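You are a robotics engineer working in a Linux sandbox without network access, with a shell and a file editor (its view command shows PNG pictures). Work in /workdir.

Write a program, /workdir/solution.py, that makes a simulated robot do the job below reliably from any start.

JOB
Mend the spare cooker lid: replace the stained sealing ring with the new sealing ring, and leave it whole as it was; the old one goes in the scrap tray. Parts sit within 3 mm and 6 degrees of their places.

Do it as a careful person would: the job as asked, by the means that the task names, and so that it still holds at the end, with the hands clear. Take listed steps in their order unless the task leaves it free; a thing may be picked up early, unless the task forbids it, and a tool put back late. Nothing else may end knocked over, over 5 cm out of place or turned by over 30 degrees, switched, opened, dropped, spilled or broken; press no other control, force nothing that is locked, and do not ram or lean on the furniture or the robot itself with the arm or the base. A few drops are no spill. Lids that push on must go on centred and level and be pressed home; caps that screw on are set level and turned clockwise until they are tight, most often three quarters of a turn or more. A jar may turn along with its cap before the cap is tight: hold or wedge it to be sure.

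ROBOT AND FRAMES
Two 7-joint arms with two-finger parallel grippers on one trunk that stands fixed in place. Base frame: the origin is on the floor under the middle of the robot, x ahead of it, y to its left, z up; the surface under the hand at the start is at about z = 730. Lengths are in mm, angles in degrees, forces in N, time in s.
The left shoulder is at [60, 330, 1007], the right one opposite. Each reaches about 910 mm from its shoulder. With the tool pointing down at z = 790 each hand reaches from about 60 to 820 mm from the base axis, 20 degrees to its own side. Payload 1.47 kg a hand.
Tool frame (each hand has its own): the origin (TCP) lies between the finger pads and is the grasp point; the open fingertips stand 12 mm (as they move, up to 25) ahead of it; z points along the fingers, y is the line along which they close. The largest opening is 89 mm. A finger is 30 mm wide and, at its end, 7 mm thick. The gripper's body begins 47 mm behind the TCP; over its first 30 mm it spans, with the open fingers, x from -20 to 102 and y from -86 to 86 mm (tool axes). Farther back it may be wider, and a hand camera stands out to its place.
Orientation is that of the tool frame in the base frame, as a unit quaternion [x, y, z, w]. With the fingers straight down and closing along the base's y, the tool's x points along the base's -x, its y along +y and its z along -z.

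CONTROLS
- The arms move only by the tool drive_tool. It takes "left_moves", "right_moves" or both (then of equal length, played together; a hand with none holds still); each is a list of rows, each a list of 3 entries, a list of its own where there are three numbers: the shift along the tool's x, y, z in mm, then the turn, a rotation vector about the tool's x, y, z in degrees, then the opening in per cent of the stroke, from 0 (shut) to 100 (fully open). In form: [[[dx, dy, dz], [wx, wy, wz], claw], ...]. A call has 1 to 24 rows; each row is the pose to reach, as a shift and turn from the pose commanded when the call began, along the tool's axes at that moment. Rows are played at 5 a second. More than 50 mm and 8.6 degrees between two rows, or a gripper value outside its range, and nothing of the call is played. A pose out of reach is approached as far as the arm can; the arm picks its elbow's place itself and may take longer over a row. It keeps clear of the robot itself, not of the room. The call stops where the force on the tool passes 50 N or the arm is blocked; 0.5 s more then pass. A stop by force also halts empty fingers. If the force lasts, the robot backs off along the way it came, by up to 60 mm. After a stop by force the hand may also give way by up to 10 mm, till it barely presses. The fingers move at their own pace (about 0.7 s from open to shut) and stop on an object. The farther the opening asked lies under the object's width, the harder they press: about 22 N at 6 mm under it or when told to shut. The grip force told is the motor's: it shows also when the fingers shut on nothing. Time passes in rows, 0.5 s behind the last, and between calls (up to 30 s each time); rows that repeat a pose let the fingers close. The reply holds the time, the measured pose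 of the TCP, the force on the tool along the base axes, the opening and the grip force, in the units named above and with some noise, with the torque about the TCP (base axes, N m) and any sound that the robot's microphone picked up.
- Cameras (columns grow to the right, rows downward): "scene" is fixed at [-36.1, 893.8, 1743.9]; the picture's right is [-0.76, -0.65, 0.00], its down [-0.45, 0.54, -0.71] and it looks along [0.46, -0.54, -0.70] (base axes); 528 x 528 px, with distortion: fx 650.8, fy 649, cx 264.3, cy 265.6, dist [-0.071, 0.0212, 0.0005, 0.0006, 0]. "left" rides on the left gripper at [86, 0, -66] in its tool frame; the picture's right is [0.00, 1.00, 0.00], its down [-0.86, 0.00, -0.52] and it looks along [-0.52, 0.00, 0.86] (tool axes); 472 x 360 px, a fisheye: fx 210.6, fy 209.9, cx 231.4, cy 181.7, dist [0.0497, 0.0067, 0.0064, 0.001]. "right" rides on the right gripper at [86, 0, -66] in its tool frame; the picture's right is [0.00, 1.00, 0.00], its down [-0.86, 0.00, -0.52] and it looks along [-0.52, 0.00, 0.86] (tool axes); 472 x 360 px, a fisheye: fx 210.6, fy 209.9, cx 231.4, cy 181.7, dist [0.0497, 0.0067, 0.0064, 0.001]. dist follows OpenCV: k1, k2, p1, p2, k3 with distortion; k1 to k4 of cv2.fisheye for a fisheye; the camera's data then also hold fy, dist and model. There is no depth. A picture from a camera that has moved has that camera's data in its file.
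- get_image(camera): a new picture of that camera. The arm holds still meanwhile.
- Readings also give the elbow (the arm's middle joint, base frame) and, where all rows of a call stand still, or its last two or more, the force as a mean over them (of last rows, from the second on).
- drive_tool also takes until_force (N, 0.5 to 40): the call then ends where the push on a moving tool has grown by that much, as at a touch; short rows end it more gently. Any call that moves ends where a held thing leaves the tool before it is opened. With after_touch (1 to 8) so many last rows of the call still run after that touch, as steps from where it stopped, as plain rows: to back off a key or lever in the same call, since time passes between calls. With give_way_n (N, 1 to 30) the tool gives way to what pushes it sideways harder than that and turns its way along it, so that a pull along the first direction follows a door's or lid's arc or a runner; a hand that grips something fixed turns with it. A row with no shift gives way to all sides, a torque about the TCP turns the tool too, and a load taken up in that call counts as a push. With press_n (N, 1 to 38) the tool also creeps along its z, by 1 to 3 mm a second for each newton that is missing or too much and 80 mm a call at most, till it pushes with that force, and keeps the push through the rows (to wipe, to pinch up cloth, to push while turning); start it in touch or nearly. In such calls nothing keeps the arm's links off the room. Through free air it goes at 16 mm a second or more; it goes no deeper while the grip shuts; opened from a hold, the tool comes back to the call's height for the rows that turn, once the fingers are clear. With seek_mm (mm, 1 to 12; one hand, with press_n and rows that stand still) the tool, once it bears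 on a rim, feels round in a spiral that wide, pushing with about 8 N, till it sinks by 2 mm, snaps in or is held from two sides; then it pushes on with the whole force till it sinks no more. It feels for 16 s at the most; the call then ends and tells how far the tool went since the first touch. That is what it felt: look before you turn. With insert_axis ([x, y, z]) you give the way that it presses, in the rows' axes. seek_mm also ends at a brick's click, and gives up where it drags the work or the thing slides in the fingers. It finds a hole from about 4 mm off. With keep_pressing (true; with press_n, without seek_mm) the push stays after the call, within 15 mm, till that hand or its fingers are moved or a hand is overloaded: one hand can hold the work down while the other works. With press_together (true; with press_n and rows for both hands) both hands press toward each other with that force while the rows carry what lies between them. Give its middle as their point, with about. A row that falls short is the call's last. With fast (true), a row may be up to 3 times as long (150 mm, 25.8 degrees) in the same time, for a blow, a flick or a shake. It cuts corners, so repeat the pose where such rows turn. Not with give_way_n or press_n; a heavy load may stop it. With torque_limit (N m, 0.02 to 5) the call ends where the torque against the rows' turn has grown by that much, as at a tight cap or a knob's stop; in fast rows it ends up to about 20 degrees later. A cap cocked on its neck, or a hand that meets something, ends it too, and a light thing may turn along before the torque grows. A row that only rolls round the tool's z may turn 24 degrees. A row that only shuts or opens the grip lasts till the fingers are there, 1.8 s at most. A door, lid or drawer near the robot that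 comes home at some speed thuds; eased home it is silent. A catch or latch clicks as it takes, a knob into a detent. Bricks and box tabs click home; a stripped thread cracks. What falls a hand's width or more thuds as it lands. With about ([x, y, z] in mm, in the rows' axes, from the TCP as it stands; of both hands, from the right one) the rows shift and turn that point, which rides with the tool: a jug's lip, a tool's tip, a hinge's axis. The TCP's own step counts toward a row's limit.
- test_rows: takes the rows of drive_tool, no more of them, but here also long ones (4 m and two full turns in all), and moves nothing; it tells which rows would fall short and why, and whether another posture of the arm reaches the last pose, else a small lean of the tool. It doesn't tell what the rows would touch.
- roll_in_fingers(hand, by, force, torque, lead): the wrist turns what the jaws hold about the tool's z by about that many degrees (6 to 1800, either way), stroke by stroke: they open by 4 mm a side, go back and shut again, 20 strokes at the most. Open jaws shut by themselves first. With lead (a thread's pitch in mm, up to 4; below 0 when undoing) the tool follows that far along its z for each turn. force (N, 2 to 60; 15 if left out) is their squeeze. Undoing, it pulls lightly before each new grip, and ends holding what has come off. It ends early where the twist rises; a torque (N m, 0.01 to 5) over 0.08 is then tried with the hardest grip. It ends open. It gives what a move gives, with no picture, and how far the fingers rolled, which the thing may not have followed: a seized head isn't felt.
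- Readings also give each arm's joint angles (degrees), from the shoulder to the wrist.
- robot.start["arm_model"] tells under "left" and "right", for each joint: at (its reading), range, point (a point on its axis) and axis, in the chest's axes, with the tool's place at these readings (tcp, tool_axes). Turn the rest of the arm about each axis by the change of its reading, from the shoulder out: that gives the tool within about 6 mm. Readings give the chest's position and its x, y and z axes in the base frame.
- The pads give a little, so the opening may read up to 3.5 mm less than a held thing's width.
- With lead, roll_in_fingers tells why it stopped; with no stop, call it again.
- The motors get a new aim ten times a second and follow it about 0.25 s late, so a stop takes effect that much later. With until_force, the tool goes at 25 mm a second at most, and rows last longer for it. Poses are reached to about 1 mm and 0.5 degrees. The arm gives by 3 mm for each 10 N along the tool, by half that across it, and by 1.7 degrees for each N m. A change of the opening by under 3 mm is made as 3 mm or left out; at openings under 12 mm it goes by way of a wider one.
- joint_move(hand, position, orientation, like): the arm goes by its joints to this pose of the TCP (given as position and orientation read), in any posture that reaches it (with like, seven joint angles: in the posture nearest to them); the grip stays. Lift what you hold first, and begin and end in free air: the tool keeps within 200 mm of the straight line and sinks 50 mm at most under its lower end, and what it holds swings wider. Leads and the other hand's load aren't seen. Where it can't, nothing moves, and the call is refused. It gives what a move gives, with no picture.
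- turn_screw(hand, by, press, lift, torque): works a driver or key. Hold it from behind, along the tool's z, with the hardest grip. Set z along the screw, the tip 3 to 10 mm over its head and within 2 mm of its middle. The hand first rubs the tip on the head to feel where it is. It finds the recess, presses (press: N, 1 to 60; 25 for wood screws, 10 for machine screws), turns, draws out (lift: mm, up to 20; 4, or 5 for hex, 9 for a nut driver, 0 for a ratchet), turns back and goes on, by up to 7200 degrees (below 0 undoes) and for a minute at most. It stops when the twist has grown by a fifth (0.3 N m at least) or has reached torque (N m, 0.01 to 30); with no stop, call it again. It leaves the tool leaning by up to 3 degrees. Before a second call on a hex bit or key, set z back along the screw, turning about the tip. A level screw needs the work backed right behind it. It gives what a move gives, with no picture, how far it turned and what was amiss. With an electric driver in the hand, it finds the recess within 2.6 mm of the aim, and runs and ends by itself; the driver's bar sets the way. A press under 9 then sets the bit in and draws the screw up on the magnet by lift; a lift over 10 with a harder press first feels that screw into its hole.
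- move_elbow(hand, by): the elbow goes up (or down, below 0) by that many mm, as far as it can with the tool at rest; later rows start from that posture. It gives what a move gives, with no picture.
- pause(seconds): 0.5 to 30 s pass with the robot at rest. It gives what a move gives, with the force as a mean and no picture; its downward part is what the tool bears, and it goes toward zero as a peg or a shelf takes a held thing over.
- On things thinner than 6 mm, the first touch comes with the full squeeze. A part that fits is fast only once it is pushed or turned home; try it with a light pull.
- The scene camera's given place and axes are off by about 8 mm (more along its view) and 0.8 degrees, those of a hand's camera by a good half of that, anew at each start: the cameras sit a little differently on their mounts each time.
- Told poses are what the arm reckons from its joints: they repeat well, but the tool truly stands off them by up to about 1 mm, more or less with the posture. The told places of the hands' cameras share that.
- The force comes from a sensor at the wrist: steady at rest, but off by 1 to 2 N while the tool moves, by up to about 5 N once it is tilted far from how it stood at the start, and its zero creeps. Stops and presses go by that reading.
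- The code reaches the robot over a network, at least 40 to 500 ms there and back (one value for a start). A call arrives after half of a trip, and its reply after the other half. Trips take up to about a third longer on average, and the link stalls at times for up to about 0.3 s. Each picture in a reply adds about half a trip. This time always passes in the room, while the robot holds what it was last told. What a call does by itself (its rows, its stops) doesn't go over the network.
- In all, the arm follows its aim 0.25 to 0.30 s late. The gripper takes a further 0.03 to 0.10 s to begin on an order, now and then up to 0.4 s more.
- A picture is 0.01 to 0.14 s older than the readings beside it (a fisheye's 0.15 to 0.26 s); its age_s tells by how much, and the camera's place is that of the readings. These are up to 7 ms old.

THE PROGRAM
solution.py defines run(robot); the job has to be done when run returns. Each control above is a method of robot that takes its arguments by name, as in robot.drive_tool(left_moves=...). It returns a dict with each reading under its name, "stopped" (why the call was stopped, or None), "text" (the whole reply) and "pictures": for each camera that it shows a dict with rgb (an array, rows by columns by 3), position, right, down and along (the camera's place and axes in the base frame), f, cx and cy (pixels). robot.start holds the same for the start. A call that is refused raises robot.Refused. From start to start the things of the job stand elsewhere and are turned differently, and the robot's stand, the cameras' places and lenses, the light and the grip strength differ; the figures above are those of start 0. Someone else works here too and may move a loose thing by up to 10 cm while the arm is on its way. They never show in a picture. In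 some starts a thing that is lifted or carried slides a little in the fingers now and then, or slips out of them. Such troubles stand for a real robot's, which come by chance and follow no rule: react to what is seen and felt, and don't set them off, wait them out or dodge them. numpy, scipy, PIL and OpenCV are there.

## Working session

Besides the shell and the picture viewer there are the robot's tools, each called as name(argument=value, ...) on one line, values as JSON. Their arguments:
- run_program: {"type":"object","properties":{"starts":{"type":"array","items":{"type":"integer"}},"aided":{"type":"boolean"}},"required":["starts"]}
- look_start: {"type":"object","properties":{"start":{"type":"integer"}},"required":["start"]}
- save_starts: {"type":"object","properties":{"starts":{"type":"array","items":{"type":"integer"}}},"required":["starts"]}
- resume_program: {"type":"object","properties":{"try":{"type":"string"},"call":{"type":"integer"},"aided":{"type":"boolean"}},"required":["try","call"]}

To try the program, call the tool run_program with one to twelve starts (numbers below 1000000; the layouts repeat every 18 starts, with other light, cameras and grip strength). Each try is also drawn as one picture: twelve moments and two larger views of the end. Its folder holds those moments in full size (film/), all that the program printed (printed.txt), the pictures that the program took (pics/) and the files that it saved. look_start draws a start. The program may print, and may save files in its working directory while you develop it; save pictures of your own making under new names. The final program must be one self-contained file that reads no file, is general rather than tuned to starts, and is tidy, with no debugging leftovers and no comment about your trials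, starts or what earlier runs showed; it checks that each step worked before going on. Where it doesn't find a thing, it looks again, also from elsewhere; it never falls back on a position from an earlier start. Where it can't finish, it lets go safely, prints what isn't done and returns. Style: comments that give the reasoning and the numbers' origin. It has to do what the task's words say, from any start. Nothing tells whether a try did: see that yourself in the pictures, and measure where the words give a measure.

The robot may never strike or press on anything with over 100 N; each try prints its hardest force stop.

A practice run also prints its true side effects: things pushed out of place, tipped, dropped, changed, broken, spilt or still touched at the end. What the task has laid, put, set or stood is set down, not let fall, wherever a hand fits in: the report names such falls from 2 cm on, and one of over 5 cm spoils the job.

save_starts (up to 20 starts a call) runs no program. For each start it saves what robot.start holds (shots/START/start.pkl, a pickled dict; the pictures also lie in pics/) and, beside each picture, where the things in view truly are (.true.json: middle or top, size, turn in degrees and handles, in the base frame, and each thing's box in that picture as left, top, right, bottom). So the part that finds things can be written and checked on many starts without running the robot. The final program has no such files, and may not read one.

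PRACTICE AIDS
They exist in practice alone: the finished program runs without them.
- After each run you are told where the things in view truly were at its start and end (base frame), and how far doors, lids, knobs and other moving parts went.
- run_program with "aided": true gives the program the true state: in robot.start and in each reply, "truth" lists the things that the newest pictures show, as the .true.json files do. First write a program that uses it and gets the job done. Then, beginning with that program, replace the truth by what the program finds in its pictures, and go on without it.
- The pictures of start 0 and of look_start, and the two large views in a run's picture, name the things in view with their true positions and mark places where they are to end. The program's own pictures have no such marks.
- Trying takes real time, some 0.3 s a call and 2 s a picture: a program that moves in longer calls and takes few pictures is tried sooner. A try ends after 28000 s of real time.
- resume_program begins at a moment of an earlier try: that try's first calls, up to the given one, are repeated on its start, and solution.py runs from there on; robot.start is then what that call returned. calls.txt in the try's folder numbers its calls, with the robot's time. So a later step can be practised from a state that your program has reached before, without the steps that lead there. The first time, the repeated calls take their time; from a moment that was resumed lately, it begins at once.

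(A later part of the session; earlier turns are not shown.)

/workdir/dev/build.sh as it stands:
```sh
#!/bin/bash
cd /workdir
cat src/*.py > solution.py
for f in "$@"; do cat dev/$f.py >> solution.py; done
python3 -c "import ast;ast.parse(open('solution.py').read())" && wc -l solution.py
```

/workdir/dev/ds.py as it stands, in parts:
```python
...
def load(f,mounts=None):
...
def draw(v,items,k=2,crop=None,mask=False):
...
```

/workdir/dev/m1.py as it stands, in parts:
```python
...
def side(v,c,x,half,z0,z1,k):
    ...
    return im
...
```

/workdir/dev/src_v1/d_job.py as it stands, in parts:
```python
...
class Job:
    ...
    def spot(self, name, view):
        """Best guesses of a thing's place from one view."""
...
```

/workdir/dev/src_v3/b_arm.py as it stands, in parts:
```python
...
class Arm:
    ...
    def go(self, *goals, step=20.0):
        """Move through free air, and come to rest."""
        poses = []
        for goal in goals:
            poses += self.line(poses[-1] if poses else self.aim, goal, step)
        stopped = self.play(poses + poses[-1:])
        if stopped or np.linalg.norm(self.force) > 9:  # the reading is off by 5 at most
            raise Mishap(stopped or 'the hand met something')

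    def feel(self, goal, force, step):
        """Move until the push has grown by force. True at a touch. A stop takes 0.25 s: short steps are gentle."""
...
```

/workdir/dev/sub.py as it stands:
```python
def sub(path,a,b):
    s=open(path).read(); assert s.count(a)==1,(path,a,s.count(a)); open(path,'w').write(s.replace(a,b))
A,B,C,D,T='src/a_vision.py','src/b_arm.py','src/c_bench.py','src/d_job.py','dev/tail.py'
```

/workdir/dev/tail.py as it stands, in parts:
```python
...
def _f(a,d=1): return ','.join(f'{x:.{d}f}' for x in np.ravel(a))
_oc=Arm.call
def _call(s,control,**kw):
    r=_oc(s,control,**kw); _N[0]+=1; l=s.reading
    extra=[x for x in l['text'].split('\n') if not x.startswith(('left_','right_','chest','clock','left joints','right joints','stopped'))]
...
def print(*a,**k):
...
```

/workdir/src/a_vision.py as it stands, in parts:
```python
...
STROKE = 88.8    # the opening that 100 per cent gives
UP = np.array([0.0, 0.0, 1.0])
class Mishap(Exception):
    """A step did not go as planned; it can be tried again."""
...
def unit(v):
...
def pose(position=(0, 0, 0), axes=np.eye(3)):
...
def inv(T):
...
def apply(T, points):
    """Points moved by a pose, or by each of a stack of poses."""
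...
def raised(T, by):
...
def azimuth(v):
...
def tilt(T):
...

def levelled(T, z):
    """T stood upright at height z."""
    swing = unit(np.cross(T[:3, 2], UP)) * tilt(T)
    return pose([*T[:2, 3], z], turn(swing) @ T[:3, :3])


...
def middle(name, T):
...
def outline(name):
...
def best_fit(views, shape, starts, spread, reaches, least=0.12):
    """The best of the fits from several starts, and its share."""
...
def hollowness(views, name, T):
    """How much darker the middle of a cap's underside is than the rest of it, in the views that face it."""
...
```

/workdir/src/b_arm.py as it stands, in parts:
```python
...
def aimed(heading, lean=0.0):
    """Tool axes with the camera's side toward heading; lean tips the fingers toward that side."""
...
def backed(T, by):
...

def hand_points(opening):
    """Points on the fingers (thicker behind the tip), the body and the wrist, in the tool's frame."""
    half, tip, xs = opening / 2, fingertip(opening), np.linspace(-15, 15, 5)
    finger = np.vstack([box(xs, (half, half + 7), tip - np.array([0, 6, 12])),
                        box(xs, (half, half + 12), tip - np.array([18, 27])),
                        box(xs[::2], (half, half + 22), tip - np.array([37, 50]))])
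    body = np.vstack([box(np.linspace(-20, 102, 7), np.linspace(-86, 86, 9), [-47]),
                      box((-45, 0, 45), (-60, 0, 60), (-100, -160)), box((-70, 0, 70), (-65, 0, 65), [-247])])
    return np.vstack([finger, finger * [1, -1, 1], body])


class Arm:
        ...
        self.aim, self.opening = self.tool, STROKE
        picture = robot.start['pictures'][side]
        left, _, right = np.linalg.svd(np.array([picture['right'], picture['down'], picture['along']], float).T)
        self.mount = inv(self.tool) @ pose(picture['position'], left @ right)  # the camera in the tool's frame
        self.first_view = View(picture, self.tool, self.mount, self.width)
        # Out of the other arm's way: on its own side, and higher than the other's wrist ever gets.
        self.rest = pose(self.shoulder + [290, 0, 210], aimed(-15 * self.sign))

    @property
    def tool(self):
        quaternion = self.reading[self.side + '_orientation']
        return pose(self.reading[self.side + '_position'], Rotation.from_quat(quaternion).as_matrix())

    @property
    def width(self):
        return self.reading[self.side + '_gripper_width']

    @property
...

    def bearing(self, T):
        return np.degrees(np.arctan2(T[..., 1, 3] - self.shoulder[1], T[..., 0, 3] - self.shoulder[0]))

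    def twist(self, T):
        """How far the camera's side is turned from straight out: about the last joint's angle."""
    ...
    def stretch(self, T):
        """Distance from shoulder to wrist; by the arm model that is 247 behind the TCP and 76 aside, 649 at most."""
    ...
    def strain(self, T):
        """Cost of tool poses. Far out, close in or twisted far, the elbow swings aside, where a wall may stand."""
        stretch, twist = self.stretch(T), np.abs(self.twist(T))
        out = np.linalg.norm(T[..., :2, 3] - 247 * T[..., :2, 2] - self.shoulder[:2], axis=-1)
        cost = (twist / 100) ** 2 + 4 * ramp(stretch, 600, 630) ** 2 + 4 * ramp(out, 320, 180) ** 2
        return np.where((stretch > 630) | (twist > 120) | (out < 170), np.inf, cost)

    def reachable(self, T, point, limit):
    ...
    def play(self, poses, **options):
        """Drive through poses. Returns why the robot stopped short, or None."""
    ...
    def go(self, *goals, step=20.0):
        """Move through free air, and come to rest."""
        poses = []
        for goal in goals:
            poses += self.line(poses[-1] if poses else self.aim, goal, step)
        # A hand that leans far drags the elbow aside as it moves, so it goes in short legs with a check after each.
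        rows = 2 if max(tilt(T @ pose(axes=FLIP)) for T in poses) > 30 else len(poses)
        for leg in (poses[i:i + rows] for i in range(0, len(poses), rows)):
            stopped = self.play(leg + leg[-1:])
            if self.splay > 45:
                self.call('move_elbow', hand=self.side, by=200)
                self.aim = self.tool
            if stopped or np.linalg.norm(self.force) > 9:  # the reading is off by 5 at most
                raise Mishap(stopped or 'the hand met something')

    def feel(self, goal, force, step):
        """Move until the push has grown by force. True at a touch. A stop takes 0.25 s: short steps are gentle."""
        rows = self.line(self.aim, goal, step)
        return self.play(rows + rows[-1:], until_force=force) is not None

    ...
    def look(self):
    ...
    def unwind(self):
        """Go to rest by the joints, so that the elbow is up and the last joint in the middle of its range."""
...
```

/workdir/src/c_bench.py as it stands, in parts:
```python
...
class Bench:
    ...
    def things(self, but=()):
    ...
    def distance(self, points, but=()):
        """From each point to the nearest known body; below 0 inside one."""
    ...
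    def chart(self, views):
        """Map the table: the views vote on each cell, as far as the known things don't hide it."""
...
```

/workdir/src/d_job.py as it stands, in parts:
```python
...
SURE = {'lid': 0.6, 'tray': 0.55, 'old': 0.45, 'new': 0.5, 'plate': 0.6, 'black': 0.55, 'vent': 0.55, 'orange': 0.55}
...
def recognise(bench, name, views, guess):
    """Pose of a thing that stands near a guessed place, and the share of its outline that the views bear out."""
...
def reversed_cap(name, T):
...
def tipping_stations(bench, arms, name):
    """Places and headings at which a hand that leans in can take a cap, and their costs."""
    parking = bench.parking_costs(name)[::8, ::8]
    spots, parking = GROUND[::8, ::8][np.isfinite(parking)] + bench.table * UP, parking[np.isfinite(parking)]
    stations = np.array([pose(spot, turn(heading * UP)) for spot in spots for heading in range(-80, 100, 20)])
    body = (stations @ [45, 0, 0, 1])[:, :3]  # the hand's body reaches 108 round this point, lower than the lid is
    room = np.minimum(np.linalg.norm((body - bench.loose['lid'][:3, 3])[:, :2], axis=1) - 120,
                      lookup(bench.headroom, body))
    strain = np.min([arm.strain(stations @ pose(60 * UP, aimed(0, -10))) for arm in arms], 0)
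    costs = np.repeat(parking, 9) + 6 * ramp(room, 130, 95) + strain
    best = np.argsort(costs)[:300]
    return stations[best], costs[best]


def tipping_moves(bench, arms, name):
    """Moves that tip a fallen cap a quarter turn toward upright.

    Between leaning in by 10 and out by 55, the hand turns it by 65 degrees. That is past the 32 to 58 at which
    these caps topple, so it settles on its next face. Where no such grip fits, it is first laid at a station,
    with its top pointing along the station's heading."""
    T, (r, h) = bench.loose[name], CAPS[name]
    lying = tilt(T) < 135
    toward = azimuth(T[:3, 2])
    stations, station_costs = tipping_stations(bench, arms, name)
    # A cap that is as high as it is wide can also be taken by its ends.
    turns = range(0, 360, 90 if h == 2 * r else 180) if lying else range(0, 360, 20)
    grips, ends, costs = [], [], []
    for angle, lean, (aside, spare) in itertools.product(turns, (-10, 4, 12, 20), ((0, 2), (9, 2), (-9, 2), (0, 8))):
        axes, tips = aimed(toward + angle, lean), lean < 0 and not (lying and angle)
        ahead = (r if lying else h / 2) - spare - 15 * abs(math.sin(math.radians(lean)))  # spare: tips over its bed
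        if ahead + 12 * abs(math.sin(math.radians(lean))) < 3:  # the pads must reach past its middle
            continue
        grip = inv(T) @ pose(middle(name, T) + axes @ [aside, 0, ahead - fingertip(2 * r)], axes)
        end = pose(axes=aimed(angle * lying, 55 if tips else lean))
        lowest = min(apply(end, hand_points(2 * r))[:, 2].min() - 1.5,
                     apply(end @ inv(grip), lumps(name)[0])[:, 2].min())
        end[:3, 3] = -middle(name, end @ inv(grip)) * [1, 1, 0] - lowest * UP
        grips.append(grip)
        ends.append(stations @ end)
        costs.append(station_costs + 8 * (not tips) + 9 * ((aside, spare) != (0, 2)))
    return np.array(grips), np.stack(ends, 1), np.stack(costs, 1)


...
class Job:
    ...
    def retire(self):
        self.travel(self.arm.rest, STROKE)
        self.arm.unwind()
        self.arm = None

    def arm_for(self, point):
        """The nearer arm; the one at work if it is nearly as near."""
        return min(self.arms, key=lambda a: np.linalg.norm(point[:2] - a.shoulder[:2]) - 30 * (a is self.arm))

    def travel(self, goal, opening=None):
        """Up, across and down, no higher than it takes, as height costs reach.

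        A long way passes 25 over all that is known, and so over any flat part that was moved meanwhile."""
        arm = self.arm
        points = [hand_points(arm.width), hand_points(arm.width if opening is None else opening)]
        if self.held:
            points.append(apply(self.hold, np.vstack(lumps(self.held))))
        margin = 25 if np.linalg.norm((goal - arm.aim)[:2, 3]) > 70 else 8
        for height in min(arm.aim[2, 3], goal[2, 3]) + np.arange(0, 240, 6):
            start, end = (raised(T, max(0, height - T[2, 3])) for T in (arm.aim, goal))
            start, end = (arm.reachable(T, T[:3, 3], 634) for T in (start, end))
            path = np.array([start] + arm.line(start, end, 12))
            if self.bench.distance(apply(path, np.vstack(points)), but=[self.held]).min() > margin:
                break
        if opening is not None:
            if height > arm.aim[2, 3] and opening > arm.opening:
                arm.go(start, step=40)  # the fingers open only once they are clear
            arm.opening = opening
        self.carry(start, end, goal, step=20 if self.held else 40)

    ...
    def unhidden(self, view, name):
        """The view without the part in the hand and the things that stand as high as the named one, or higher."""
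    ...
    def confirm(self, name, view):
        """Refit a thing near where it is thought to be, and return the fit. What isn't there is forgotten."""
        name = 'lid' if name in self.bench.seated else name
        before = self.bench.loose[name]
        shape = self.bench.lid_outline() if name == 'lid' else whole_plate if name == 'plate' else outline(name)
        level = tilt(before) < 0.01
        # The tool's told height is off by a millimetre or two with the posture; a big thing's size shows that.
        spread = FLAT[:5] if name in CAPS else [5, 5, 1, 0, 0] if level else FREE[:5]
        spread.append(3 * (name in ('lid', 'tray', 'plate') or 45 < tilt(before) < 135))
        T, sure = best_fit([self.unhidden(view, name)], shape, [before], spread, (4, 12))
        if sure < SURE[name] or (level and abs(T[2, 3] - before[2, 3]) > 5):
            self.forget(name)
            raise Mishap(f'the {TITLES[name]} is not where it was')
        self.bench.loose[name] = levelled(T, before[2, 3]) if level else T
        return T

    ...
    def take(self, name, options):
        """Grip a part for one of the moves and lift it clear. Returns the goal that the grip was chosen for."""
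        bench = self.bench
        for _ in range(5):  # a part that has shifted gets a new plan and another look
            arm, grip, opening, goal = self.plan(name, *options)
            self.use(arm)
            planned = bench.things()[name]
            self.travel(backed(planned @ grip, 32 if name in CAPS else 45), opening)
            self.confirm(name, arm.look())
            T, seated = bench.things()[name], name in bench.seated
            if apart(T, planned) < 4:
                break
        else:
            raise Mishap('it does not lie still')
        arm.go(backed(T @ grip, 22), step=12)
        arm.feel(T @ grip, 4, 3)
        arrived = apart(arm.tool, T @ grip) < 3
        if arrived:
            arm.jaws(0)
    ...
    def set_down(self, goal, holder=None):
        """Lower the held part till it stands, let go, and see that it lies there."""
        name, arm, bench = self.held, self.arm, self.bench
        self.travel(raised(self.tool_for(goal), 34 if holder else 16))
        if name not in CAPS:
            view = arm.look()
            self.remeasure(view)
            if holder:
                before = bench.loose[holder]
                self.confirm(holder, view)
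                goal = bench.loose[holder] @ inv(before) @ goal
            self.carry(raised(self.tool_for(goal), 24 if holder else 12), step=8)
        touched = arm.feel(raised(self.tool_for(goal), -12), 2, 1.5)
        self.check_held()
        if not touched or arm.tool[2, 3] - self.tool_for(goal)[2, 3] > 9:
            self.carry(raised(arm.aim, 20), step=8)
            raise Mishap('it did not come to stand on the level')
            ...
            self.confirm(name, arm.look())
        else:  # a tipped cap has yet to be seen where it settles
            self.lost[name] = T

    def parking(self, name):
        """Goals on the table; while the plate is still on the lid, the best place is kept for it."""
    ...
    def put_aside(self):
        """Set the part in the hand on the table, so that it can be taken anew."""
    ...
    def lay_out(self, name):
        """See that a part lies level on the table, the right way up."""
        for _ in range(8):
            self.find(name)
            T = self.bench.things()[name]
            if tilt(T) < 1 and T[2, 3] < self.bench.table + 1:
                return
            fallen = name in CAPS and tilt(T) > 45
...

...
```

```bash
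cd /workdir && n=$(grep -n 'fell short' runs/023_start0/log.txt | head -1 | cut -d: -f1); sed -n $((n-22)),$((n+8))p runs/023_start0/log.txt | sed -E 's/ +/ /g' | cut -c1-330; echo; grep -n -E 'recog|hollow|plan|!|confirm|>>' runs/023_start13/log.txt | tail -70 | cut -c1-120
```

```text
127 257s r travel<set_down p=397.7,141.7,773.8 f=0.6,-2.3,0.7 w=13.2 t=55 j7=103 ey=-344 sp=196 orange:399,158,759/-20/115
128 258s r travel<set_down p=397.6,141.8,774.0 f=0.5,-2.2,0.9 w=13.2 t=55 j7=103 ey=-344 sp=196 ELBOW right hand out of reach, approached as far as the arm can: row 1 
129 261s r feel<set_down p=397.4,141.5,756.8 f=0.9,-2.2,1.5 w=13.2 t=55 j7=75 ey=-370 sp=223 row 15 (right hand): TOUCH orange:399,158,742/-20/115
130 263s r jaws<withdraw p=397.3,141.5,756.9 f=0.5,-2.0,1.0 w=24.8 t=55 j7=75 ey=-370 sp=223 orange:398,154,738/-9/87
131 264s r withdraw<release p=395.9,134.8,761.8 f=1.0,-1.8,1.0 w=24.8 t=55 j7=75 ey=-377 sp=225 
132 265s r withdraw<release p=396.1,135.0,762.1 f=0.9,-2.1,1.0 w=24.8 t=55 j7=101 ey=-352 sp=202 ELBOW right hand out of reach, approached as far as the arm can: row 1 
133 266s r withdraw<release p=395.6,129.8,764.2 f=0.8,-2.1,0.8 w=24.8 t=55 j7=100 ey=-357 sp=204 
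134 267s r withdraw<release p=395.5,129.8,764.1 f=0.8,-2.2,0.9 w=24.8 t=55 j7=100 ey=-357 sp=204 ELBOW right hand out of reach, approached as far as the arm can: row 1 
135 268s r withdraw<release p=392.4,113.5,775.9 f=0.7,-2.0,0.7 w=24.8 t=55 j7=97 ey=-374 sp=209 
136 269s r withdraw<release p=391.7,114.1,776.5 f=0.8,-2.0,0.8 w=24.8 t=55 j7=104 ey=-368 sp=203 ELBOW right hand out of reach, approached as far as the arm can: row 1 
137 270s r travel<retire p=391.9,113.7,806.4 f=1.0,-1.8,0.9 w=24.8 t=55 j7=100 ey=-372 sp=201 
138 272s r travel<retire p=392.3,113.7,806.4 f=0.7,-2.2,0.7 w=24.8 t=55 j7=104 ey=-369 sp=197 ELBOW right hand out of reach, approached as far as the arm can: row 1 
139 273s r travel<retire p=389.4,88.2,830.6 f=0.4,-2.0,0.6 w=88.8 t=52 j7=102 ey=-380 sp=187 
140 274s r travel<retire p=389.5,88.1,830.6 f=0.9,-1.9,0.4 w=88.8 t=52 j7=107 ey=-376 sp=183 ELBOW right hand out of reach, approached as far as the arm can: row 1 
141 275s r travel<retire p=384.6,35.3,879.0 f=0.6,-1.7,0.5 w=88.8 t=45 j7=112 ey=-371 sp=126 
142 276s r travel<retire p=384.8,35.9,879.6 f=0.6,-1.3,0.5 w=88.8 t=45 j7=140 ey=-360 sp=114 ELBOW right hand out of reach, approached as far as the arm can: row 1 
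143 278s r travel<retire p=378.9,-17.2,927.1 f=0.2,-1.3,0.6 w=88.8 t=39 j7=130 ey=-348 sp=53 
144 279s r travel<retire p=378.9,-17.1,927.2 f=0.3,-1.1,0.4 w=88.8 t=39 j7=130 ey=-348 sp=53 ELBOW right hand out of reach, approached as far as the arm can: row 1 
145 280s r travel<retire p=374.9,-68.7,975.6 f=0.2,-0.9,0.4 w=88.8 t=32 j7=160 ey=-356 sp=37 
146 281s r travel<retire p=369.4,-120.8,1024.3 f=-0.1,-0.9,0.1 w=88.8 t=26 j7=164 ey=-351 sp=18 
147 283s r travel<retire p=365.1,-173.1,1072.3 f=0.1,-0.2,0.5 w=88.8 t=20 j7=164 ey=-341 sp=5 
148 285s r travel<retire p=362.8,-209.4,1104.1 f=0.2,-0.4,0.5 w=88.8 t=15 j7=165 ey=-341 sp=9 right hand out of reach, approached as far as the arm can: row 2 (row 2: joint 3, 5 at its end (1 is at the shoulder); short by 23.0 mm and 4.0 degrees) 
>> float valve cap: the arm fell short; trying again
149 287s r travel<retire p=357.2,-275.6,1164.9 f=0.4,-0.3,0.4 w=88.8 t=8 j7=164 ey=-332 sp=4 right hand out of reach, approached as far as the arm can: row 4 (row 4: joint 3, 5 at its end (1 is at the shoulder); short by 10.0 mm and 3.0 degrees) 
>> float valve cap: the arm fell short; trying again
150 288s r travel<retire p=355.9,-293.8,1182.6 f=0.1,-0.1,0.3 w=88.8 t=7 j7=164 ey=-332 sp=3 right hand out of reach, approached as far as the arm can: row 3 (row 3: joint 3, 5, 6 at its end (1 is at the shoulder); short by 25.0 mm and 5.0 degrees) 
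>> float valve cap: the arm fell short; trying again
151 289s r travel<retire p=355.7,-295.1,1182.9 f=0.1,-0.2,0.4 w=88.8 t=7 j7=163 ey=-332 sp=3 right hand out of reach, approached as far as the arm can: row 2 (row 2: joint 3, 5, 6 at its end (1 is at the shoulder); short by 24.0 mm and 4.0 degrees) 
>> float valve cap: the arm fell short; trying again
152 290s r travel<retire p=355.5,-296.5,1182.7 f=0.0,-0.3,0.3 w=88.8 t=7 j7=163 ey=-332 sp=3 right hand out of reach, approached as far as the arm can: row 2 (row 2: joint 3, 5, 6 at its end (1 is at the shoulder); short by 24.0 mm and 4.0 degrees) 
>> float valve cap: the arm fell short; trying again

356:   recognise vent 1 q=0.47 err=-163.5,127.3,77.2 dyaw=-44.7 tilt=90.0/86
366:   recognise vent 3 q=0.54 err=-147.5,409.6,-8.9 dyaw=-61.6 tilt=93.6/86
378:   recognise vent 3 q=0.73 err=0.9,-0.2,-0.6 dyaw=90.9 tilt=84.0/86
379:   plan vent right twist=-45>61 lean=76 open=44 to=358,-71,747
382:   confirm vent q=0.80 err=-0.6,0.3,-0.7 dyaw=91.2 tilt=96.0/86
396:   recognise vent 1 q=0.67 err=4.2,-3.2,0.2 dyaw=-81.9 tilt=90.0/86
397:   recognise vent 1 q=0.42 err=33.0,-518.0,0.2 dyaw=-114.4 tilt=90.0/86
398:   recognise vent 1 q=0.69 err=4.2,-3.2,0.2 dyaw=-81.8 tilt=90.0/86
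399:   recognise vent 1 q=0.47 err=75.8,-510.5,-5.1 dyaw=-90.0 tilt=0.0/86
406:   recognise vent 3 q=0.62 err=0.1,-1.5,0.2 dyaw=-79.0 tilt=90.0/86
407:   plan vent left twist=-25>-27 lean=80 open=44 to=359,-76,741
414:   ! confirm ('vent',) the vent shield is not where it was q=0.50
415:>> vent shield: the vent shield is not where it was; trying again
420:   recognise vent 1 q=0.67 err=3.8,-0.0,0.2 dyaw=-71.3 tilt=90.0/86
421:   recognise vent 1 q=0.65 err=1.6,2.3,0.2 dyaw=-172.6 tilt=90.0/86
422:   recognise vent 1 q=0.48 err=33.4,-510.4,-5.1 dyaw=-90.0 tilt=0.0/86
423:   recognise vent 1 q=0.45 err=40.4,-513.0,0.2 dyaw=-70.6 tilt=90.0/86
430:   recognise vent 3 q=0.57 err=0.4,-1.4,0.2 dyaw=-77.6 tilt=90.0/86
431:   plan vent left twist=-24>-27 lean=80 open=44 to=359,-76,741
437:   ! confirm ('vent',) the vent shield is not where it was q=0.45
438:>> vent shield: the vent shield is not where it was; trying again
443:   recognise vent 1 q=0.64 err=1.0,-0.8,0.2 dyaw=-73.5 tilt=90.0/86
444:   recognise vent 1 q=0.44 err=-1.6,-511.9,-5.1 dyaw=-90.0 tilt=0.0/86
445:   recognise vent 1 q=0.43 err=52.9,-515.4,-5.1 dyaw=-90.0 tilt=0.0/86
446:   recognise vent 1 q=0.39 err=95.1,-513.3,0.2 dyaw=-55.3 tilt=90.0/86
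453:   recognise vent 3 q=0.69 err=-0.6,-1.0,-1.0 dyaw=-77.7 tilt=96.4/86
454:   plan vent left twist=-25>-27 lean=86 open=44 to=359,-75,742
460:   ! confirm ('vent',) the vent shield is not where it was q=0.39
461:>> vent shield: the vent shield is not where it was; trying again
466:   recognise vent 1 q=0.62 err=0.5,-0.5,0.2 dyaw=-75.0 tilt=90.0/86
467:   recognise vent 1 q=0.52 err=15.1,-510.7,-5.1 dyaw=-90.0 tilt=0.0/86
468:   recognise vent 1 q=0.46 err=85.6,-535.8,0.2 dyaw=-20.2 tilt=90.0/86
469:   recognise vent 1 q=0.61 err=1.4,-0.4,0.2 dyaw=-72.4 tilt=90.0/86
476:   recognise vent 3 q=0.66 err=-0.3,-0.9,-0.9 dyaw=-78.0 tilt=96.3/86
477:   plan vent left twist=-25>-27 lean=86 open=44 to=359,-75,742
483:   ! confirm ('vent',) the vent shield is not where it was q=0.46
484:>> vent shield: the vent shield is not where it was; trying again
489:   recognise vent 1 q=0.56 err=4.3,0.1,0.2 dyaw=-67.5 tilt=90.0/86
490:   recognise vent 1 q=0.46 err=-2.7,-510.9,-5.1 dyaw=-90.0 tilt=0.0/86
491:   recognise vent 1 q=0.53 err=28.7,-512.4,-5.1 dyaw=-90.0 tilt=0.0/86
492:   recognise vent 1 q=0.44 err=101.4,-510.9,-5.1 dyaw=-90.0 tilt=0.0/86
499:   recognise vent 3 q=0.63 err=-0.2,-0.4,-0.2 dyaw=-74.2 tilt=95.2/86
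500:   plan vent left twist=-24>-27 lean=85 open=44 to=359,-75,742
505:   ! confirm ('vent',) the vent shield is not where it was q=0.43
506:>> vent shield: the vent shield is not where it was; trying again
511:   recognise vent 1 q=0.65 err=0.6,-1.0,0.2 dyaw=-72.0 tilt=90.0/86
512:   recognise vent 1 q=0.50 err=32.6,-510.3,-5.1 dyaw=-90.0 tilt=0.0/86
513:   recognise vent 1 q=0.44 err=91.9,-508.4,0.2 dyaw=-57.5 tilt=90.0/86
514:   recognise vent 1 q=0.46 err=40.2,-512.7,0.2 dyaw=-74.0 tilt=90.0/86
521:   recognise vent 3 q=0.58 err=0.0,-1.4,0.2 dyaw=-78.7 tilt=90.0/86
522:   plan vent left twist=-25>-27 lean=80 open=44 to=359,-76,741
528:   ! confirm ('vent',) the vent shield is not where it was q=0.51
529:>> vent shield: the vent shield is not where it was; trying again
534:   recognise vent 1 q=0.56 err=3.6,-0.3,0.2 dyaw=-71.4 tilt=90.0/86
535:   recognise vent 1 q=0.45 err=21.6,-514.6,0.2 dyaw=-73.8 tilt=90.0/86
536:   recognise vent 1 q=0.44 err=66.8,-511.7,-5.1 dyaw=-90.0 tilt=0.0/86
537:   recognise vent 1 q=0.41 err=100.1,-514.5,-5.1 dyaw=-90.0 tilt=0.0/86
544:   recognise vent 3 q=0.74 err=-0.5,0.0,-1.5 dyaw=-79.2 tilt=84.5/86
545:   plan vent left twist=-26>-27 lean=86 open=44 to=359,-75,742
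551:   ! confirm ('vent',) the vent shield is not where it was q=0.46
552:>> vent shield: the vent shield is not where it was; trying again
557:   recognise vent 1 q=0.57 err=1.1,-1.7,0.2 dyaw=-67.3 tilt=90.0/86
558:   recognise vent 1 q=0.39 err=30.0,-523.5,0.2 dyaw=-124.3 tilt=90.0/86
559:   recognise vent 1 q=0.50 err=37.6,-512.3,-5.1 dyaw=-90.0 tilt=0.0/86
560:   recognise vent 1 q=0.47 err=72.5,-511.0,0.2 dyaw=-106.1 tilt=90.0/86
567:   recognise vent 3 q=0.76 err=-0.5,0.1,-1.1 dyaw=-79.4 tilt=84.6/86
568:   plan vent left twist=-26>-27 lean=85 open=44 to=359,-75,742
574:   ! confirm ('vent',) the vent shield is not where it was q=0.41
575:>> vent shield: the vent shield is not where it was; trying again
576:>> gave up vent the vent shield kept going wrong
```

```bash
cd /workdir && awk '$1>=95 && $1<=127' runs/023_start0/log.txt | grep -E '^[0-9]+ [0-9]+s' | sed -E 's/ +/ /g; s/f=[^ ]* w=[^ ]* //; s/hand out of reach, approached as far as the arm can/OOR/' | cut -c1-150; grep plan runs/023_start0/log.txt; for r in runs/023_*; do grep -E '^[0-9]+ [0-9]+s' $r/log.txt | grep -E ' t=([0-9]|1[0-9]|2[0-2]) ' | grep -o 'sp=[0-9]*' | cut -d= -f2 | sort -n | awk '{a[NR]=$1} END{print a[int(NR*.5)],a[int(NR*.9)],a[NR]}'; done; grep -c ELBOW runs/023_*/log.txt
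```

```text
96 214s r travel<peek p=400.2,-147.0,802.8 t=0 j7=1 ey=-304 sp=4 
98 217s r travel<peek p=451.3,-170.5,802.3 t=0 j7=-77 ey=-312 sp=17 
100 224s r travel<take p=448.4,-129.6,791.2 t=10 j7=48 ey=-291 sp=10 
102 225s r take p=448.3,-128.7,782.3 t=10 j7=48 ey=-289 sp=11 
103 227s r feel<take p=444.6,-127.8,760.1 t=10 j7=48 ey=-285 sp=13 
104 229s r jaws<take p=444.2,-126.8,760.4 t=10 j7=48 ey=-286 sp=14 orange:439,-123,739/-142/179
105 230s r take p=444.1,-127.0,772.7 t=10 j7=48 ey=-288 sp=12 orange:439,-123,751/-142/179
106 232s r travel<set_down p=444.4,-126.8,808.4 t=10 j7=48 ey=-293 sp=8 orange:439,-123,787/-142/179
107 233s r travel<set_down p=441.2,-108.7,808.2 t=6 j7=49 ey=-288 sp=11 orange:437,-107,786/-135/176
108 234s r travel<set_down p=438.5,-91.0,808.0 t=1 j7=49 ey=-284 sp=13 orange:435,-90,786/-127/171
109 236s r travel<set_down p=434.7,-72.9,808.1 t=3 j7=49 ey=-280 sp=14 orange:433,-73,785/-120/167
110 237s r travel<set_down p=431.6,-55.2,808.3 t=7 j7=49 ey=-276 sp=15 orange:431,-55,786/-112/163
111 238s r travel<set_down p=428.8,-37.4,808.6 t=11 j7=50 ey=-273 sp=18 orange:430,-37,786/-104/159
112 239s r travel<set_down p=425.1,-19.4,808.0 t=16 j7=52 ey=-270 sp=19 orange:428,-18,786/-96/154
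113 241s r travel<set_down p=422.6,-1.6,808.0 t=20 j7=54 ey=-265 sp=21 orange:427,1,786/-88/150
114 242s r travel<set_down p=418.9,16.3,809.0 t=25 j7=60 ey=-259 sp=21 orange:424,20,787/-80/145
115 243s r travel<set_down p=416.1,34.3,807.9 t=29 j7=71 ey=-246 sp=18 orange:423,40,787/-72/141
116 244s r travel<set_down p=413.0,52.2,808.1 t=33 j7=109 ey=-234 sp=21 orange:420,59,788/-63/137
117 246s r travel<set_down p=409.2,70.0,808.9 t=38 j7=126 ey=-257 sp=58 orange:416,79,790/-55/132
118 246s r travel<set_down p=409.1,69.8,808.9 t=38 j7=126 ey=-257 sp=57 ELBOW right OOR: row 1 
119 248s r travel<set_down p=407.1,88.2,808.0 t=42 j7=131 ey=-278 sp=90 orange:413,99,790/-46/128
120 249s r travel<set_down p=406.6,88.5,808.1 t=42 j7=152 ey=-256 sp=63 ELBOW right OOR: row 1 orange:412,100,790/-46/128
121 250s r travel<set_down p=404.1,105.8,808.7 t=46 j7=143 ey=-282 sp=101 orange:409,119,791/-38/124
122 251s r travel<set_down p=403.9,105.6,808.5 t=46 j7=143 ey=-282 sp=101 ELBOW right OOR: row 1 
123 252s r travel<set_down p=399.6,123.7,808.1 t=51 j7=129 ey=-317 sp=150 orange:403,139,792/-29/119
124 253s r travel<set_down p=399.5,123.9,808.4 t=51 j7=129 ey=-317 sp=150 ELBOW right OOR: row 1 orange:403,139,792/-28/119
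125 255s r travel<set_down p=396.3,142.0,809.0 t=55 j7=114 ey=-338 sp=182 orange:399,158,794/-20/115
126 256s r travel<set_down p=396.2,141.9,808.8 t=55 j7=114 ey=-338 sp=182 ELBOW right OOR: row 1 orange:398,158,794/-20/115
127 257s r travel<set_down p=397.7,141.7,773.8 t=55 j7=103 ey=-344 sp=196 orange:399,158,759/-20/115
   plan orange left twist=20>-1 lean=0 open=30 to=665,235,730
   plan orange left twist=-1>20 lean=0 open=30 to=640,1,807
   plan orange left twist=37>-30 lean=172 open=30 to=439,-116,748
   plan orange right twist=-58>26 lean=170 open=30 to=399,153,750
11 42 75
21 48 111
23 40 51
14 42 52
runs/023_start0/log.txt:17
runs/023_start13/log.txt:30
runs/023_start2/log.txt:2
runs/023_start7/log.txt:11
```

```bash
cd /workdir && cat > dev/t23.py <<'E'
exec(open('dev/ds.py').read())
fs=sorted(glob.glob('runs/023_start13/*_take.pkl'))[-9:]
ims=[]
for f in fs[:6]:
    v=load(f); T=v.d['things']['vent']
    r=best_fit([v],outline('vent'),[T],[5,5,0,0,0,3],(4,12)); r2=best_fit([v],outline('vent'),[T],[5,5,0,6,6,6],(4,12)); print(f,r[1],r2[1])
    ims.append(np.vstack([draw(v,[],k=4,crop=(middle('vent',T),55)),draw(v,[(outline('vent'),r[0])],k=4,crop=(middle('vent',T),55))]))
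cv2.imwrite('/tmp/a.png',cv2.cvtColor(np.hstack(ims[:4]),cv2.COLOR_RGB2BGR))
E
python3 dev/t23.py; grep -n -B14 'gave up' runs/023_start2/log.txt | sed -E 's/ +/ /g' | cut -c1-140 | grep -v travel
```

```text
runs/023_start13/305_take.pkl 0.8044625151831835 0.8170526786774829
runs/023_start13/330_take.pkl 0.4984524098574711 0.5259111638673964
runs/023_start13/345_take.pkl 0.44839672842884765 0.46272955560947165
runs/023_start13/360_take.pkl 0.38564135939961647 0.5336062625320248
runs/023_start13/375_take.pkl 0.4575694701908266 0.538333648158347
runs/023_start13/389_take.pkl 0.4297651628420026 0.4367738413554902
92-63 pic peek<sightings<search 
94-65 pic peek<sightings<search 
96-67 pic peek<sightings<search 
98-69 pic peek<sightings<search 
100-71 pic peek<examine<search 
102-73 pic peek<examine<search 
104-75 pic peek<examine<search 
105- recognise orange 3 q=0.89 err=0.6,-0.5,-2.4 dyaw=-54.0 tilt=76.3/82
106:>> gave up orange no hand fits around the float valve cap
```

View /tmp/a.png

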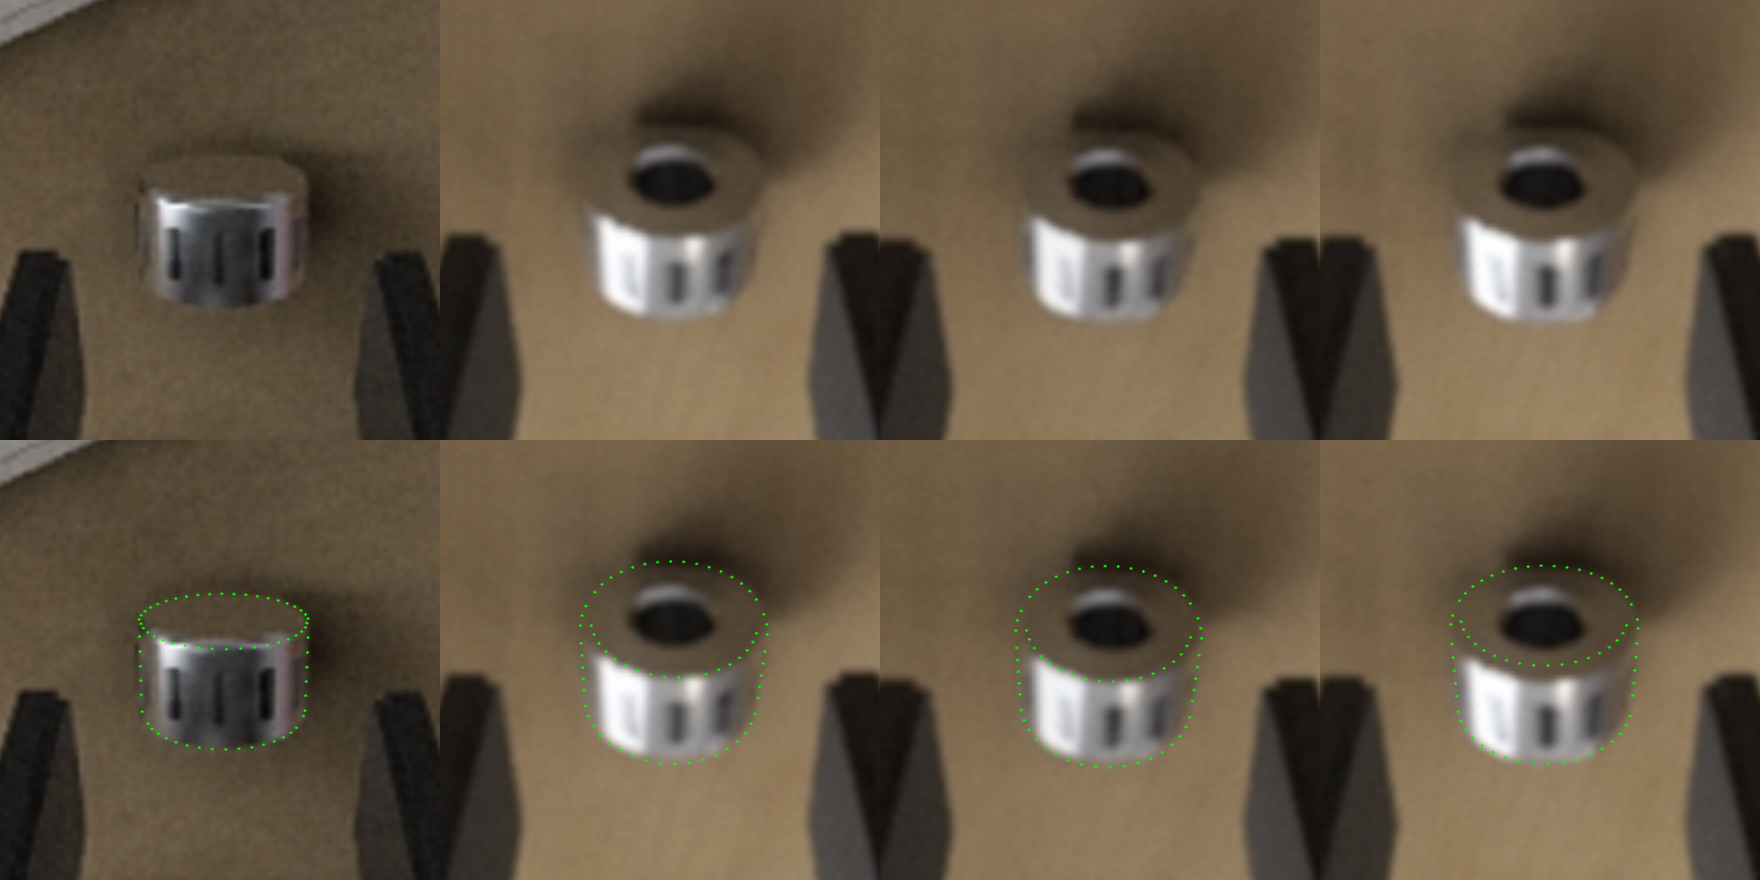

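```bash
cd /workdir && cat > dev/t24.py <<'E'
exec(open('dev/ds.py').read())
class R: pass
r=R(); r.start=pickle.load(open(sorted(glob.glob('shots/*/start.pkl'))[0],'rb'))
J=Job(r); b=J.bench
fs=sorted(glob.glob('runs/023_start2/*.pkl'))[-3:]; vs=[load(f) for f in fs]; v=vs[0]
b.table=v.d['table']; b.seated=v.d['seated']; b.loose={a:T for a,T in v.d['things'].items() if a not in b.seated}
b.room,b.headroom,_=pickle.load(open('runs/023_start2/chart.bin','rb'))
T,q=recognise(b,'orange',vs,np.array([738,2,b.table+65])); print(q,tilt(T),inv(b.loose['lid'])@T); b.loose['orange']=T
grips,ends,costs=tipping_moves(b,J.arms,'orange')
S=T@grips
for s in S:
    gap=b.distance(apply(s,hand_points(23)),but=['orange']).min()
    if gap>-3: print(f'{gap:.1f}',[f'{a.strain(raised(s,30)):.1f}/{a.stretch(raised(s,30)):.0f}/{a.twist(s):.0f}' for a in J.arms])
E
python3 dev/t24.py
```

```text
0.9124792112906774 77.0700975717593 [[ 0.5  -0.42  0.76 82.55]
 [-0.33  0.72  0.61 55.97]
 [-0.8  -0.55  0.22 68.92]
 [ 0.    0.    0.    1.  ]]
0.8 ['inf/710/64', 'inf/741/12']
1.2 ['inf/680/64', 'inf/675/12']
0.8 ['inf/664/64', 'inf/639/13']
-0.1 ['inf/650/64', '0.1/604/13']
0.9 ['inf/668/-116', 'inf/648/-167']
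0.1 ['inf/696/-116', 'inf/713/-168']
-3.0 ['inf/710/-116', 'inf/743/-167']
-2.7 ['inf/706/-115', 'inf/735/-167']
0.8 ['inf/714/-116', 'inf/751/-168']
-1.0 ['inf/729/-116', 'inf/782/-168']
-1.5 ['inf/725/-116', 'inf/774/-167']
1.4 ['inf/733/-117', 'inf/789/-168']
```

```bash
cd /workdir && python3 - <<'E'
exec(open('dev/sub.py').read())
s=open(B).read()
a=s.index('        # A hand that leans far drags'); b=s.index('    def feel(self')
s=s[:a]+'''        stopped = self.play(poses + poses[-1:])
        if stopped or np.linalg.norm(self.force) > 9:  # the reading is off by 5 at most
            raise Mishap(stopped or 'the hand met something')

'''+s[b:]
a=s.index('    @property\n    def splay'); b=s.index('    def bearing(self')
splay=s[a:b]
s=s[:a]+s[b:]
open(B,'w').write(s)
sub(T,"_oc=Arm.call\n","_oc=Arm.call\nArm.splay=property(lambda s:abs((s.reading[s.side+'_elbow']-s.shoulder)@unit(np.cross(backed(s.tool,247)[:3,3]-s.shoulder,UP))))\n")
sub(B,'''        return np.where((stretch > 630) | (twist > 120) | (out < 170), np.inf, cost)
''','''        # Leaning far out would line the hand up with the forearm, where the wrist locks. Leaning sideways swings
        # the elbow the other way, so the fingers must point to the arm's own side.
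        awkward = leans_far(T) & (self.sign * self.twist(T) < 65)
        return np.where((stretch > 630) | (twist > 120) | (out < 170) | awkward, np.inf, cost)
''')
sub(B,'''def hand_points(opening):''','''def leans_far(T):
    return T[..., 2, 2] > -math.cos(math.radians(50))


def hand_points(opening):''')
sub(D,'''    def travel(self, goal, opening=None):
        """Up, across and down''','''    def travel(self, goal, opening=None):
        """Go to a pose. A hand that leans far drags the elbow about, so it leans and rights itself on the spot."""
        for T in (self.arm.aim, goal):
            if leans_far(T):
                self.hop(pose(T[:3, 3] + 20 * UP, aimed(self.arm.bearing(T) + self.arm.twist(T))))
        self.hop(goal, opening)

    def hop(self, goal, opening=None):
        """Up, across and down''')
sub(D,'''        self.travel(self.arm.rest, STROKE)
        self.arm.unwind()''','''        try:
            self.travel(self.arm.rest, STROKE)
        except Mishap:
            if self.arm.tool[2, 3] < self.bench.table + 220:  # from higher up, a move by the joints clears the lid
                raise
        self.arm.unwind()''')
sub(D,'''    strain = np.min([arm.strain(stations @ pose(60 * UP, aimed(0, -10))) for arm in arms], 0)
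    costs = np.repeat(parking, 9) + 6''','''    strain = np.min([sum(arm.strain(stations @ pose(60 * UP, aimed(0, lean))) for lean in (-10, 55))
                     for arm in arms], 0)
    costs = np.repeat(parking, 24) + 6''')
sub(D,"for heading in range(-80, 100, 20)])","for heading in range(0, 360, 15)])")
sub(D,"itertools.product(turns, (-10, 4, 12, 20), ((0, 2), (9, 2), (-9, 2), (0, 8))):","itertools.product(turns, (-10, 4, 12, 20, 28), holds):")
sub(D,"    grips, ends, costs = [], [], []\n    for angle, lean","    holds = ((0, 2), (9, 2), (-9, 2), (0, 8))  # how far aside, and how far the tips stay over the cap's bed\n    grips, ends, costs = [], [], []\n    for angle, lean")
sub(D,"  # spare: tips over its bed","")
sub(D,"((aside, spare) != (0, 2))","((aside, spare) != holds[0])")
sub(D,'''        spread.append(3 * (name in ('lid', 'tray', 'plate') or 45 < tilt(before) < 135))
        T, sure = best_fit([self.unhidden(view, name)], shape, [before], spread, (4, 12))
        if sure < SURE[name] or''','''        spread.append(3 * (name in ('lid', 'tray', 'plate') or on_side(before)))
        T, sure = best_fit([self.unhidden(view, name)], shape, [before], spread, (4, 12))
        # A shiny cap on its side mirrors the table in its end, which takes a third of its outline away.
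        if sure < SURE[name] * (1 - on_side(before) / 3) or''')
sub(A,'''def levelled(T, z):''','''def on_side(T):
    return 45 < tilt(T) < 135


def levelled(T, z):''')
sub(D,"    lying = tilt(T) < 135\n    toward = azimuth(T[:3, 2])\n","    lying, toward = on_side(T), azimuth(T[:3, 2])\n")
sub(D,'''            self.confirm(name, arm.look())
            T, seated = bench.things()[name], name in bench.seated
''','''            view = arm.look()
            self.confirm(name, view)
            T, seated = bench.things()[name], name in bench.seated
            if on_side(T) and hollowness([view], name, reversed_cap(name, T)) > 0.4:
                bench.loose[name] = reversed_cap(name, T)
                raise Mishap('it lies the other way round')
''')
sub(D,'''        for _ in range(8):
            try:
                if self.held:
                    self.put_aside()
''','''        for attempt in range(8):
            try:
                if self.held:
                    self.put_aside()
                if self.arm and attempt in (3, 6):  # from rest, the arm comes back in a fresh posture
                    self.retire()
''')
sub(D,'''        else:  # a tipped cap has yet to be seen where it settles
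            self.lost[name] = T
''','''        else:  # a tipped cap has yet to be seen where it settles
            self.lost[name] = T
            self.retire()
''')
E
grep -n 'On its side\|Of a cap on its side' -A2 src/d_job.py; python3 dev/t24.py | head; dev/build.sh tail caps
```

```text
312:        From above, the bore shows as a spot a quarter as bright as the face. Of a cap on its side, neither end
313-        shows well: its top is taken to point as it last did, or else away. If not, it will end upside down."""
314-        if tilt(T) < 45:
0.9124792112906774 77.0700975717593 [[ 0.5  -0.42  0.76 82.55]
 [-0.33  0.72  0.61 55.97]
 [-0.8  -0.55  0.22 68.92]
 [ 0.    0.    0.    1.  ]]
0.8 ['inf/710/64', 'inf/741/12']
1.2 ['inf/680/64', 'inf/675/12']
0.8 ['inf/664/64', 'inf/639/13']
-0.1 ['inf/650/64', '0.1/604/13']
0.1 ['inf/638/65', '0.0/572/13']
0.9 ['inf/668/-116', 'inf/648/-167']
1597 solution.py
```

run_program(starts=[0,2,7,13], aided=true)

```text
start 0: the program ran to its end; ended at 279 s after 113 calls; force stops 0; side effects: none; picture: runs/024_start0/film.png
truly, at the start (base frame, mm): new sealing ring middle [512.0, 322.0, 738.0], turned 60.0 degrees; liner plate middle [600.0, 40.0, 814.0], turned -90.0 degrees; liner retaining cap middle [600.0, 40.0, 833.0], turned -90.0 degrees; vent shield middle [600.0, 96.0, 817.0], turned -90.0 degrees; float valve cap middle [640.0, 0.0, 815.0], turned -90.0 degrees; stained sealing ring middle [600.0, 40.0, 796.0], turned -90.0 degrees; scrap top [625.0, -281.0, 734.0], turned -83.0 degrees; spare cooker lid middle [600.0, 40.0, 787.0], turned -90.0 degrees
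truly, at the end (base frame, mm): new sealing ring middle [512.0, 322.0, 738.0], turned 60.0 degrees; liner plate middle [600.0, 40.0, 814.0], turned -90.0 degrees; liner retaining cap middle [600.0, 40.0, 833.0], turned -90.0 degrees; vent shield middle [600.0, 96.0, 817.0], turned -90.0 degrees; float valve cap middle [637.0, -61.0, 796.0], turned -67.0 degrees; stained sealing ring middle [600.0, 40.0, 796.0], turned -90.0 degrees; scrap top [625.0, -281.0, 734.0], turned -83.0 degrees; spare cooker lid middle [600.0, 40.0, 787.0], turned -90.0 degrees; scrap tray middle [625.0, -281.0, 740.0], turned -83.0 degrees; leaflet middle [883.0, 64.0, 863.0], turned -91.0 degrees
gave up orange no hand fits around the float valve cap

start 2: the program ran to its end; ended at 1233 s after 530 calls; force stops 0; side effects: none; picture: runs/024_start2/film.png
truly, at the start (base frame, mm): new sealing ring middle [631.0, 294.0, 738.0], turned 117.0 degrees; liner plate middle [650.0, -60.0, 814.0], turned -90.0 degrees; liner retaining cap middle [650.0, -60.0, 833.0], turned -90.0 degrees; vent shield middle [650.0, -4.0, 817.0], turned -90.0 degrees; float valve cap middle [690.0, -100.0, 815.0], turned -90.0 degrees; stained sealing ring middle [650.0, -60.0, 796.0], turned -90.0 degrees; scrap top [587.0, -329.0, 734.0], turned -89.0 degrees; scrap tray middle [587.0, -329.0, 740.0], turned -89.0 degrees; spare cooker lid middle [650.0, -60.0, 787.0], turned -90.0 degrees
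truly, at the end (base frame, mm): new sealing ring middle [631.0, 294.0, 738.0], turned 117.0 degrees; liner plate middle [650.0, -60.0, 814.0], turned -90.0 degrees; liner retaining cap middle [587.0, 29.0, 806.0], turned -18.0 degrees; vent shield middle [480.0, 55.0, 739.0], turned -140.0 degrees; float valve cap middle [517.0, 157.0, 738.0], turned 20.0 degrees; stained sealing ring middle [650.0, -61.0, 796.0], turned -90.0 degrees; scrap top [587.0, -329.0, 734.0], turned -89.0 degrees; scrap tray middle [587.0, -329.0, 740.0], turned -89.0 degrees; spare cooker lid middle [650.0, -60.0, 787.0], turned -90.0 degrees
float valve cap: it lies the other way round; trying again
gave up black the retaining cap is nowhere to be seen

start 7: the program ran to its end; ended at 990 s after 395 calls; force stops 0; side effects: none; picture: runs/024_start7/film.png
truly, at the start (base frame, mm): new sealing ring middle [655.0, 289.0, 738.0], turned -82.0 degrees; liner plate middle [650.0, -10.0, 814.0], turned -90.0 degrees; liner retaining cap middle [650.0, -10.0, 833.0], turned -90.0 degrees; vent shield middle [650.0, 46.0, 817.0], turned -90.0 degrees; float valve cap middle [690.0, -50.0, 815.0], turned -90.0 degrees; stained sealing ring middle [650.0, -10.0, 796.0], turned -90.0 degrees; scrap top [610.0, -276.0, 734.0], turned -86.0 degrees; spare cooker lid middle [650.0, -10.0, 787.0], turned -90.0 degrees
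truly, at the end (base frame, mm): new sealing ring middle [655.0, 289.0, 738.0], turned -82.0 degrees; liner plate middle [650.0, -10.0, 814.0], turned -89.0 degrees; liner retaining cap middle [506.0, 210.0, 740.0], turned -63.0 degrees; vent shield middle [465.0, 80.0, 739.0], turned -68.0 degrees; float valve cap middle [505.0, 135.0, 738.0], turned 0.0 degrees; stained sealing ring middle [650.0, -10.0, 796.0], turned -90.0 degrees; scrap top [610.0, -276.0, 734.0], turned -86.0 degrees; spare cooker lid middle [650.0, -10.0, 787.0], turned -90.0 degrees

start 13: the program ran to its end; ended at 746 s after 293 calls; force stops 0; side effects: none; picture: runs/024_start13/film.png
truly, at the start (base frame, mm): new sealing ring middle [524.0, 314.0, 738.0], turned -59.0 degrees; liner plate middle [600.0, -10.0, 814.0], turned -90.0 degrees; liner retaining cap middle [600.0, -10.0, 833.0], turned -90.0 degrees; vent shield middle [600.0, 46.0, 817.0], turned -90.0 degrees; float valve cap middle [640.0, -50.0, 815.0], turned -90.0 degrees; stained sealing ring middle [600.0, -10.0, 796.0], turned -90.0 degrees; scrap top [587.0, -283.0, 734.0], turned -82.0 degrees; scrap tray middle [587.0, -283.0, 740.0], turned -82.0 degrees; spare cooker lid middle [600.0, -10.0, 787.0], turned -90.0 degrees
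truly, at the end (base frame, mm): new sealing ring middle [524.0, 314.0, 738.0], turned -59.0 degrees; liner plate middle [600.0, -10.0, 814.0], turned -90.0 degrees; liner retaining cap middle [600.0, -10.0, 833.0], turned -90.0 degrees; float valve cap middle [397.0, -197.0, 738.0], turned -149.0 degrees; stained sealing ring middle [600.0, -10.0, 796.0], turned -90.0 degrees; scrap top [587.0, -283.0, 734.0], turned -82.0 degrees; spare cooker lid middle [600.0, -10.0, 787.0], turned -90.0 degrees; leaflet middle [904.0, -3.0, 863.0], turned -91.0 degrees
gave up vent no hand fits around the vent shield
```

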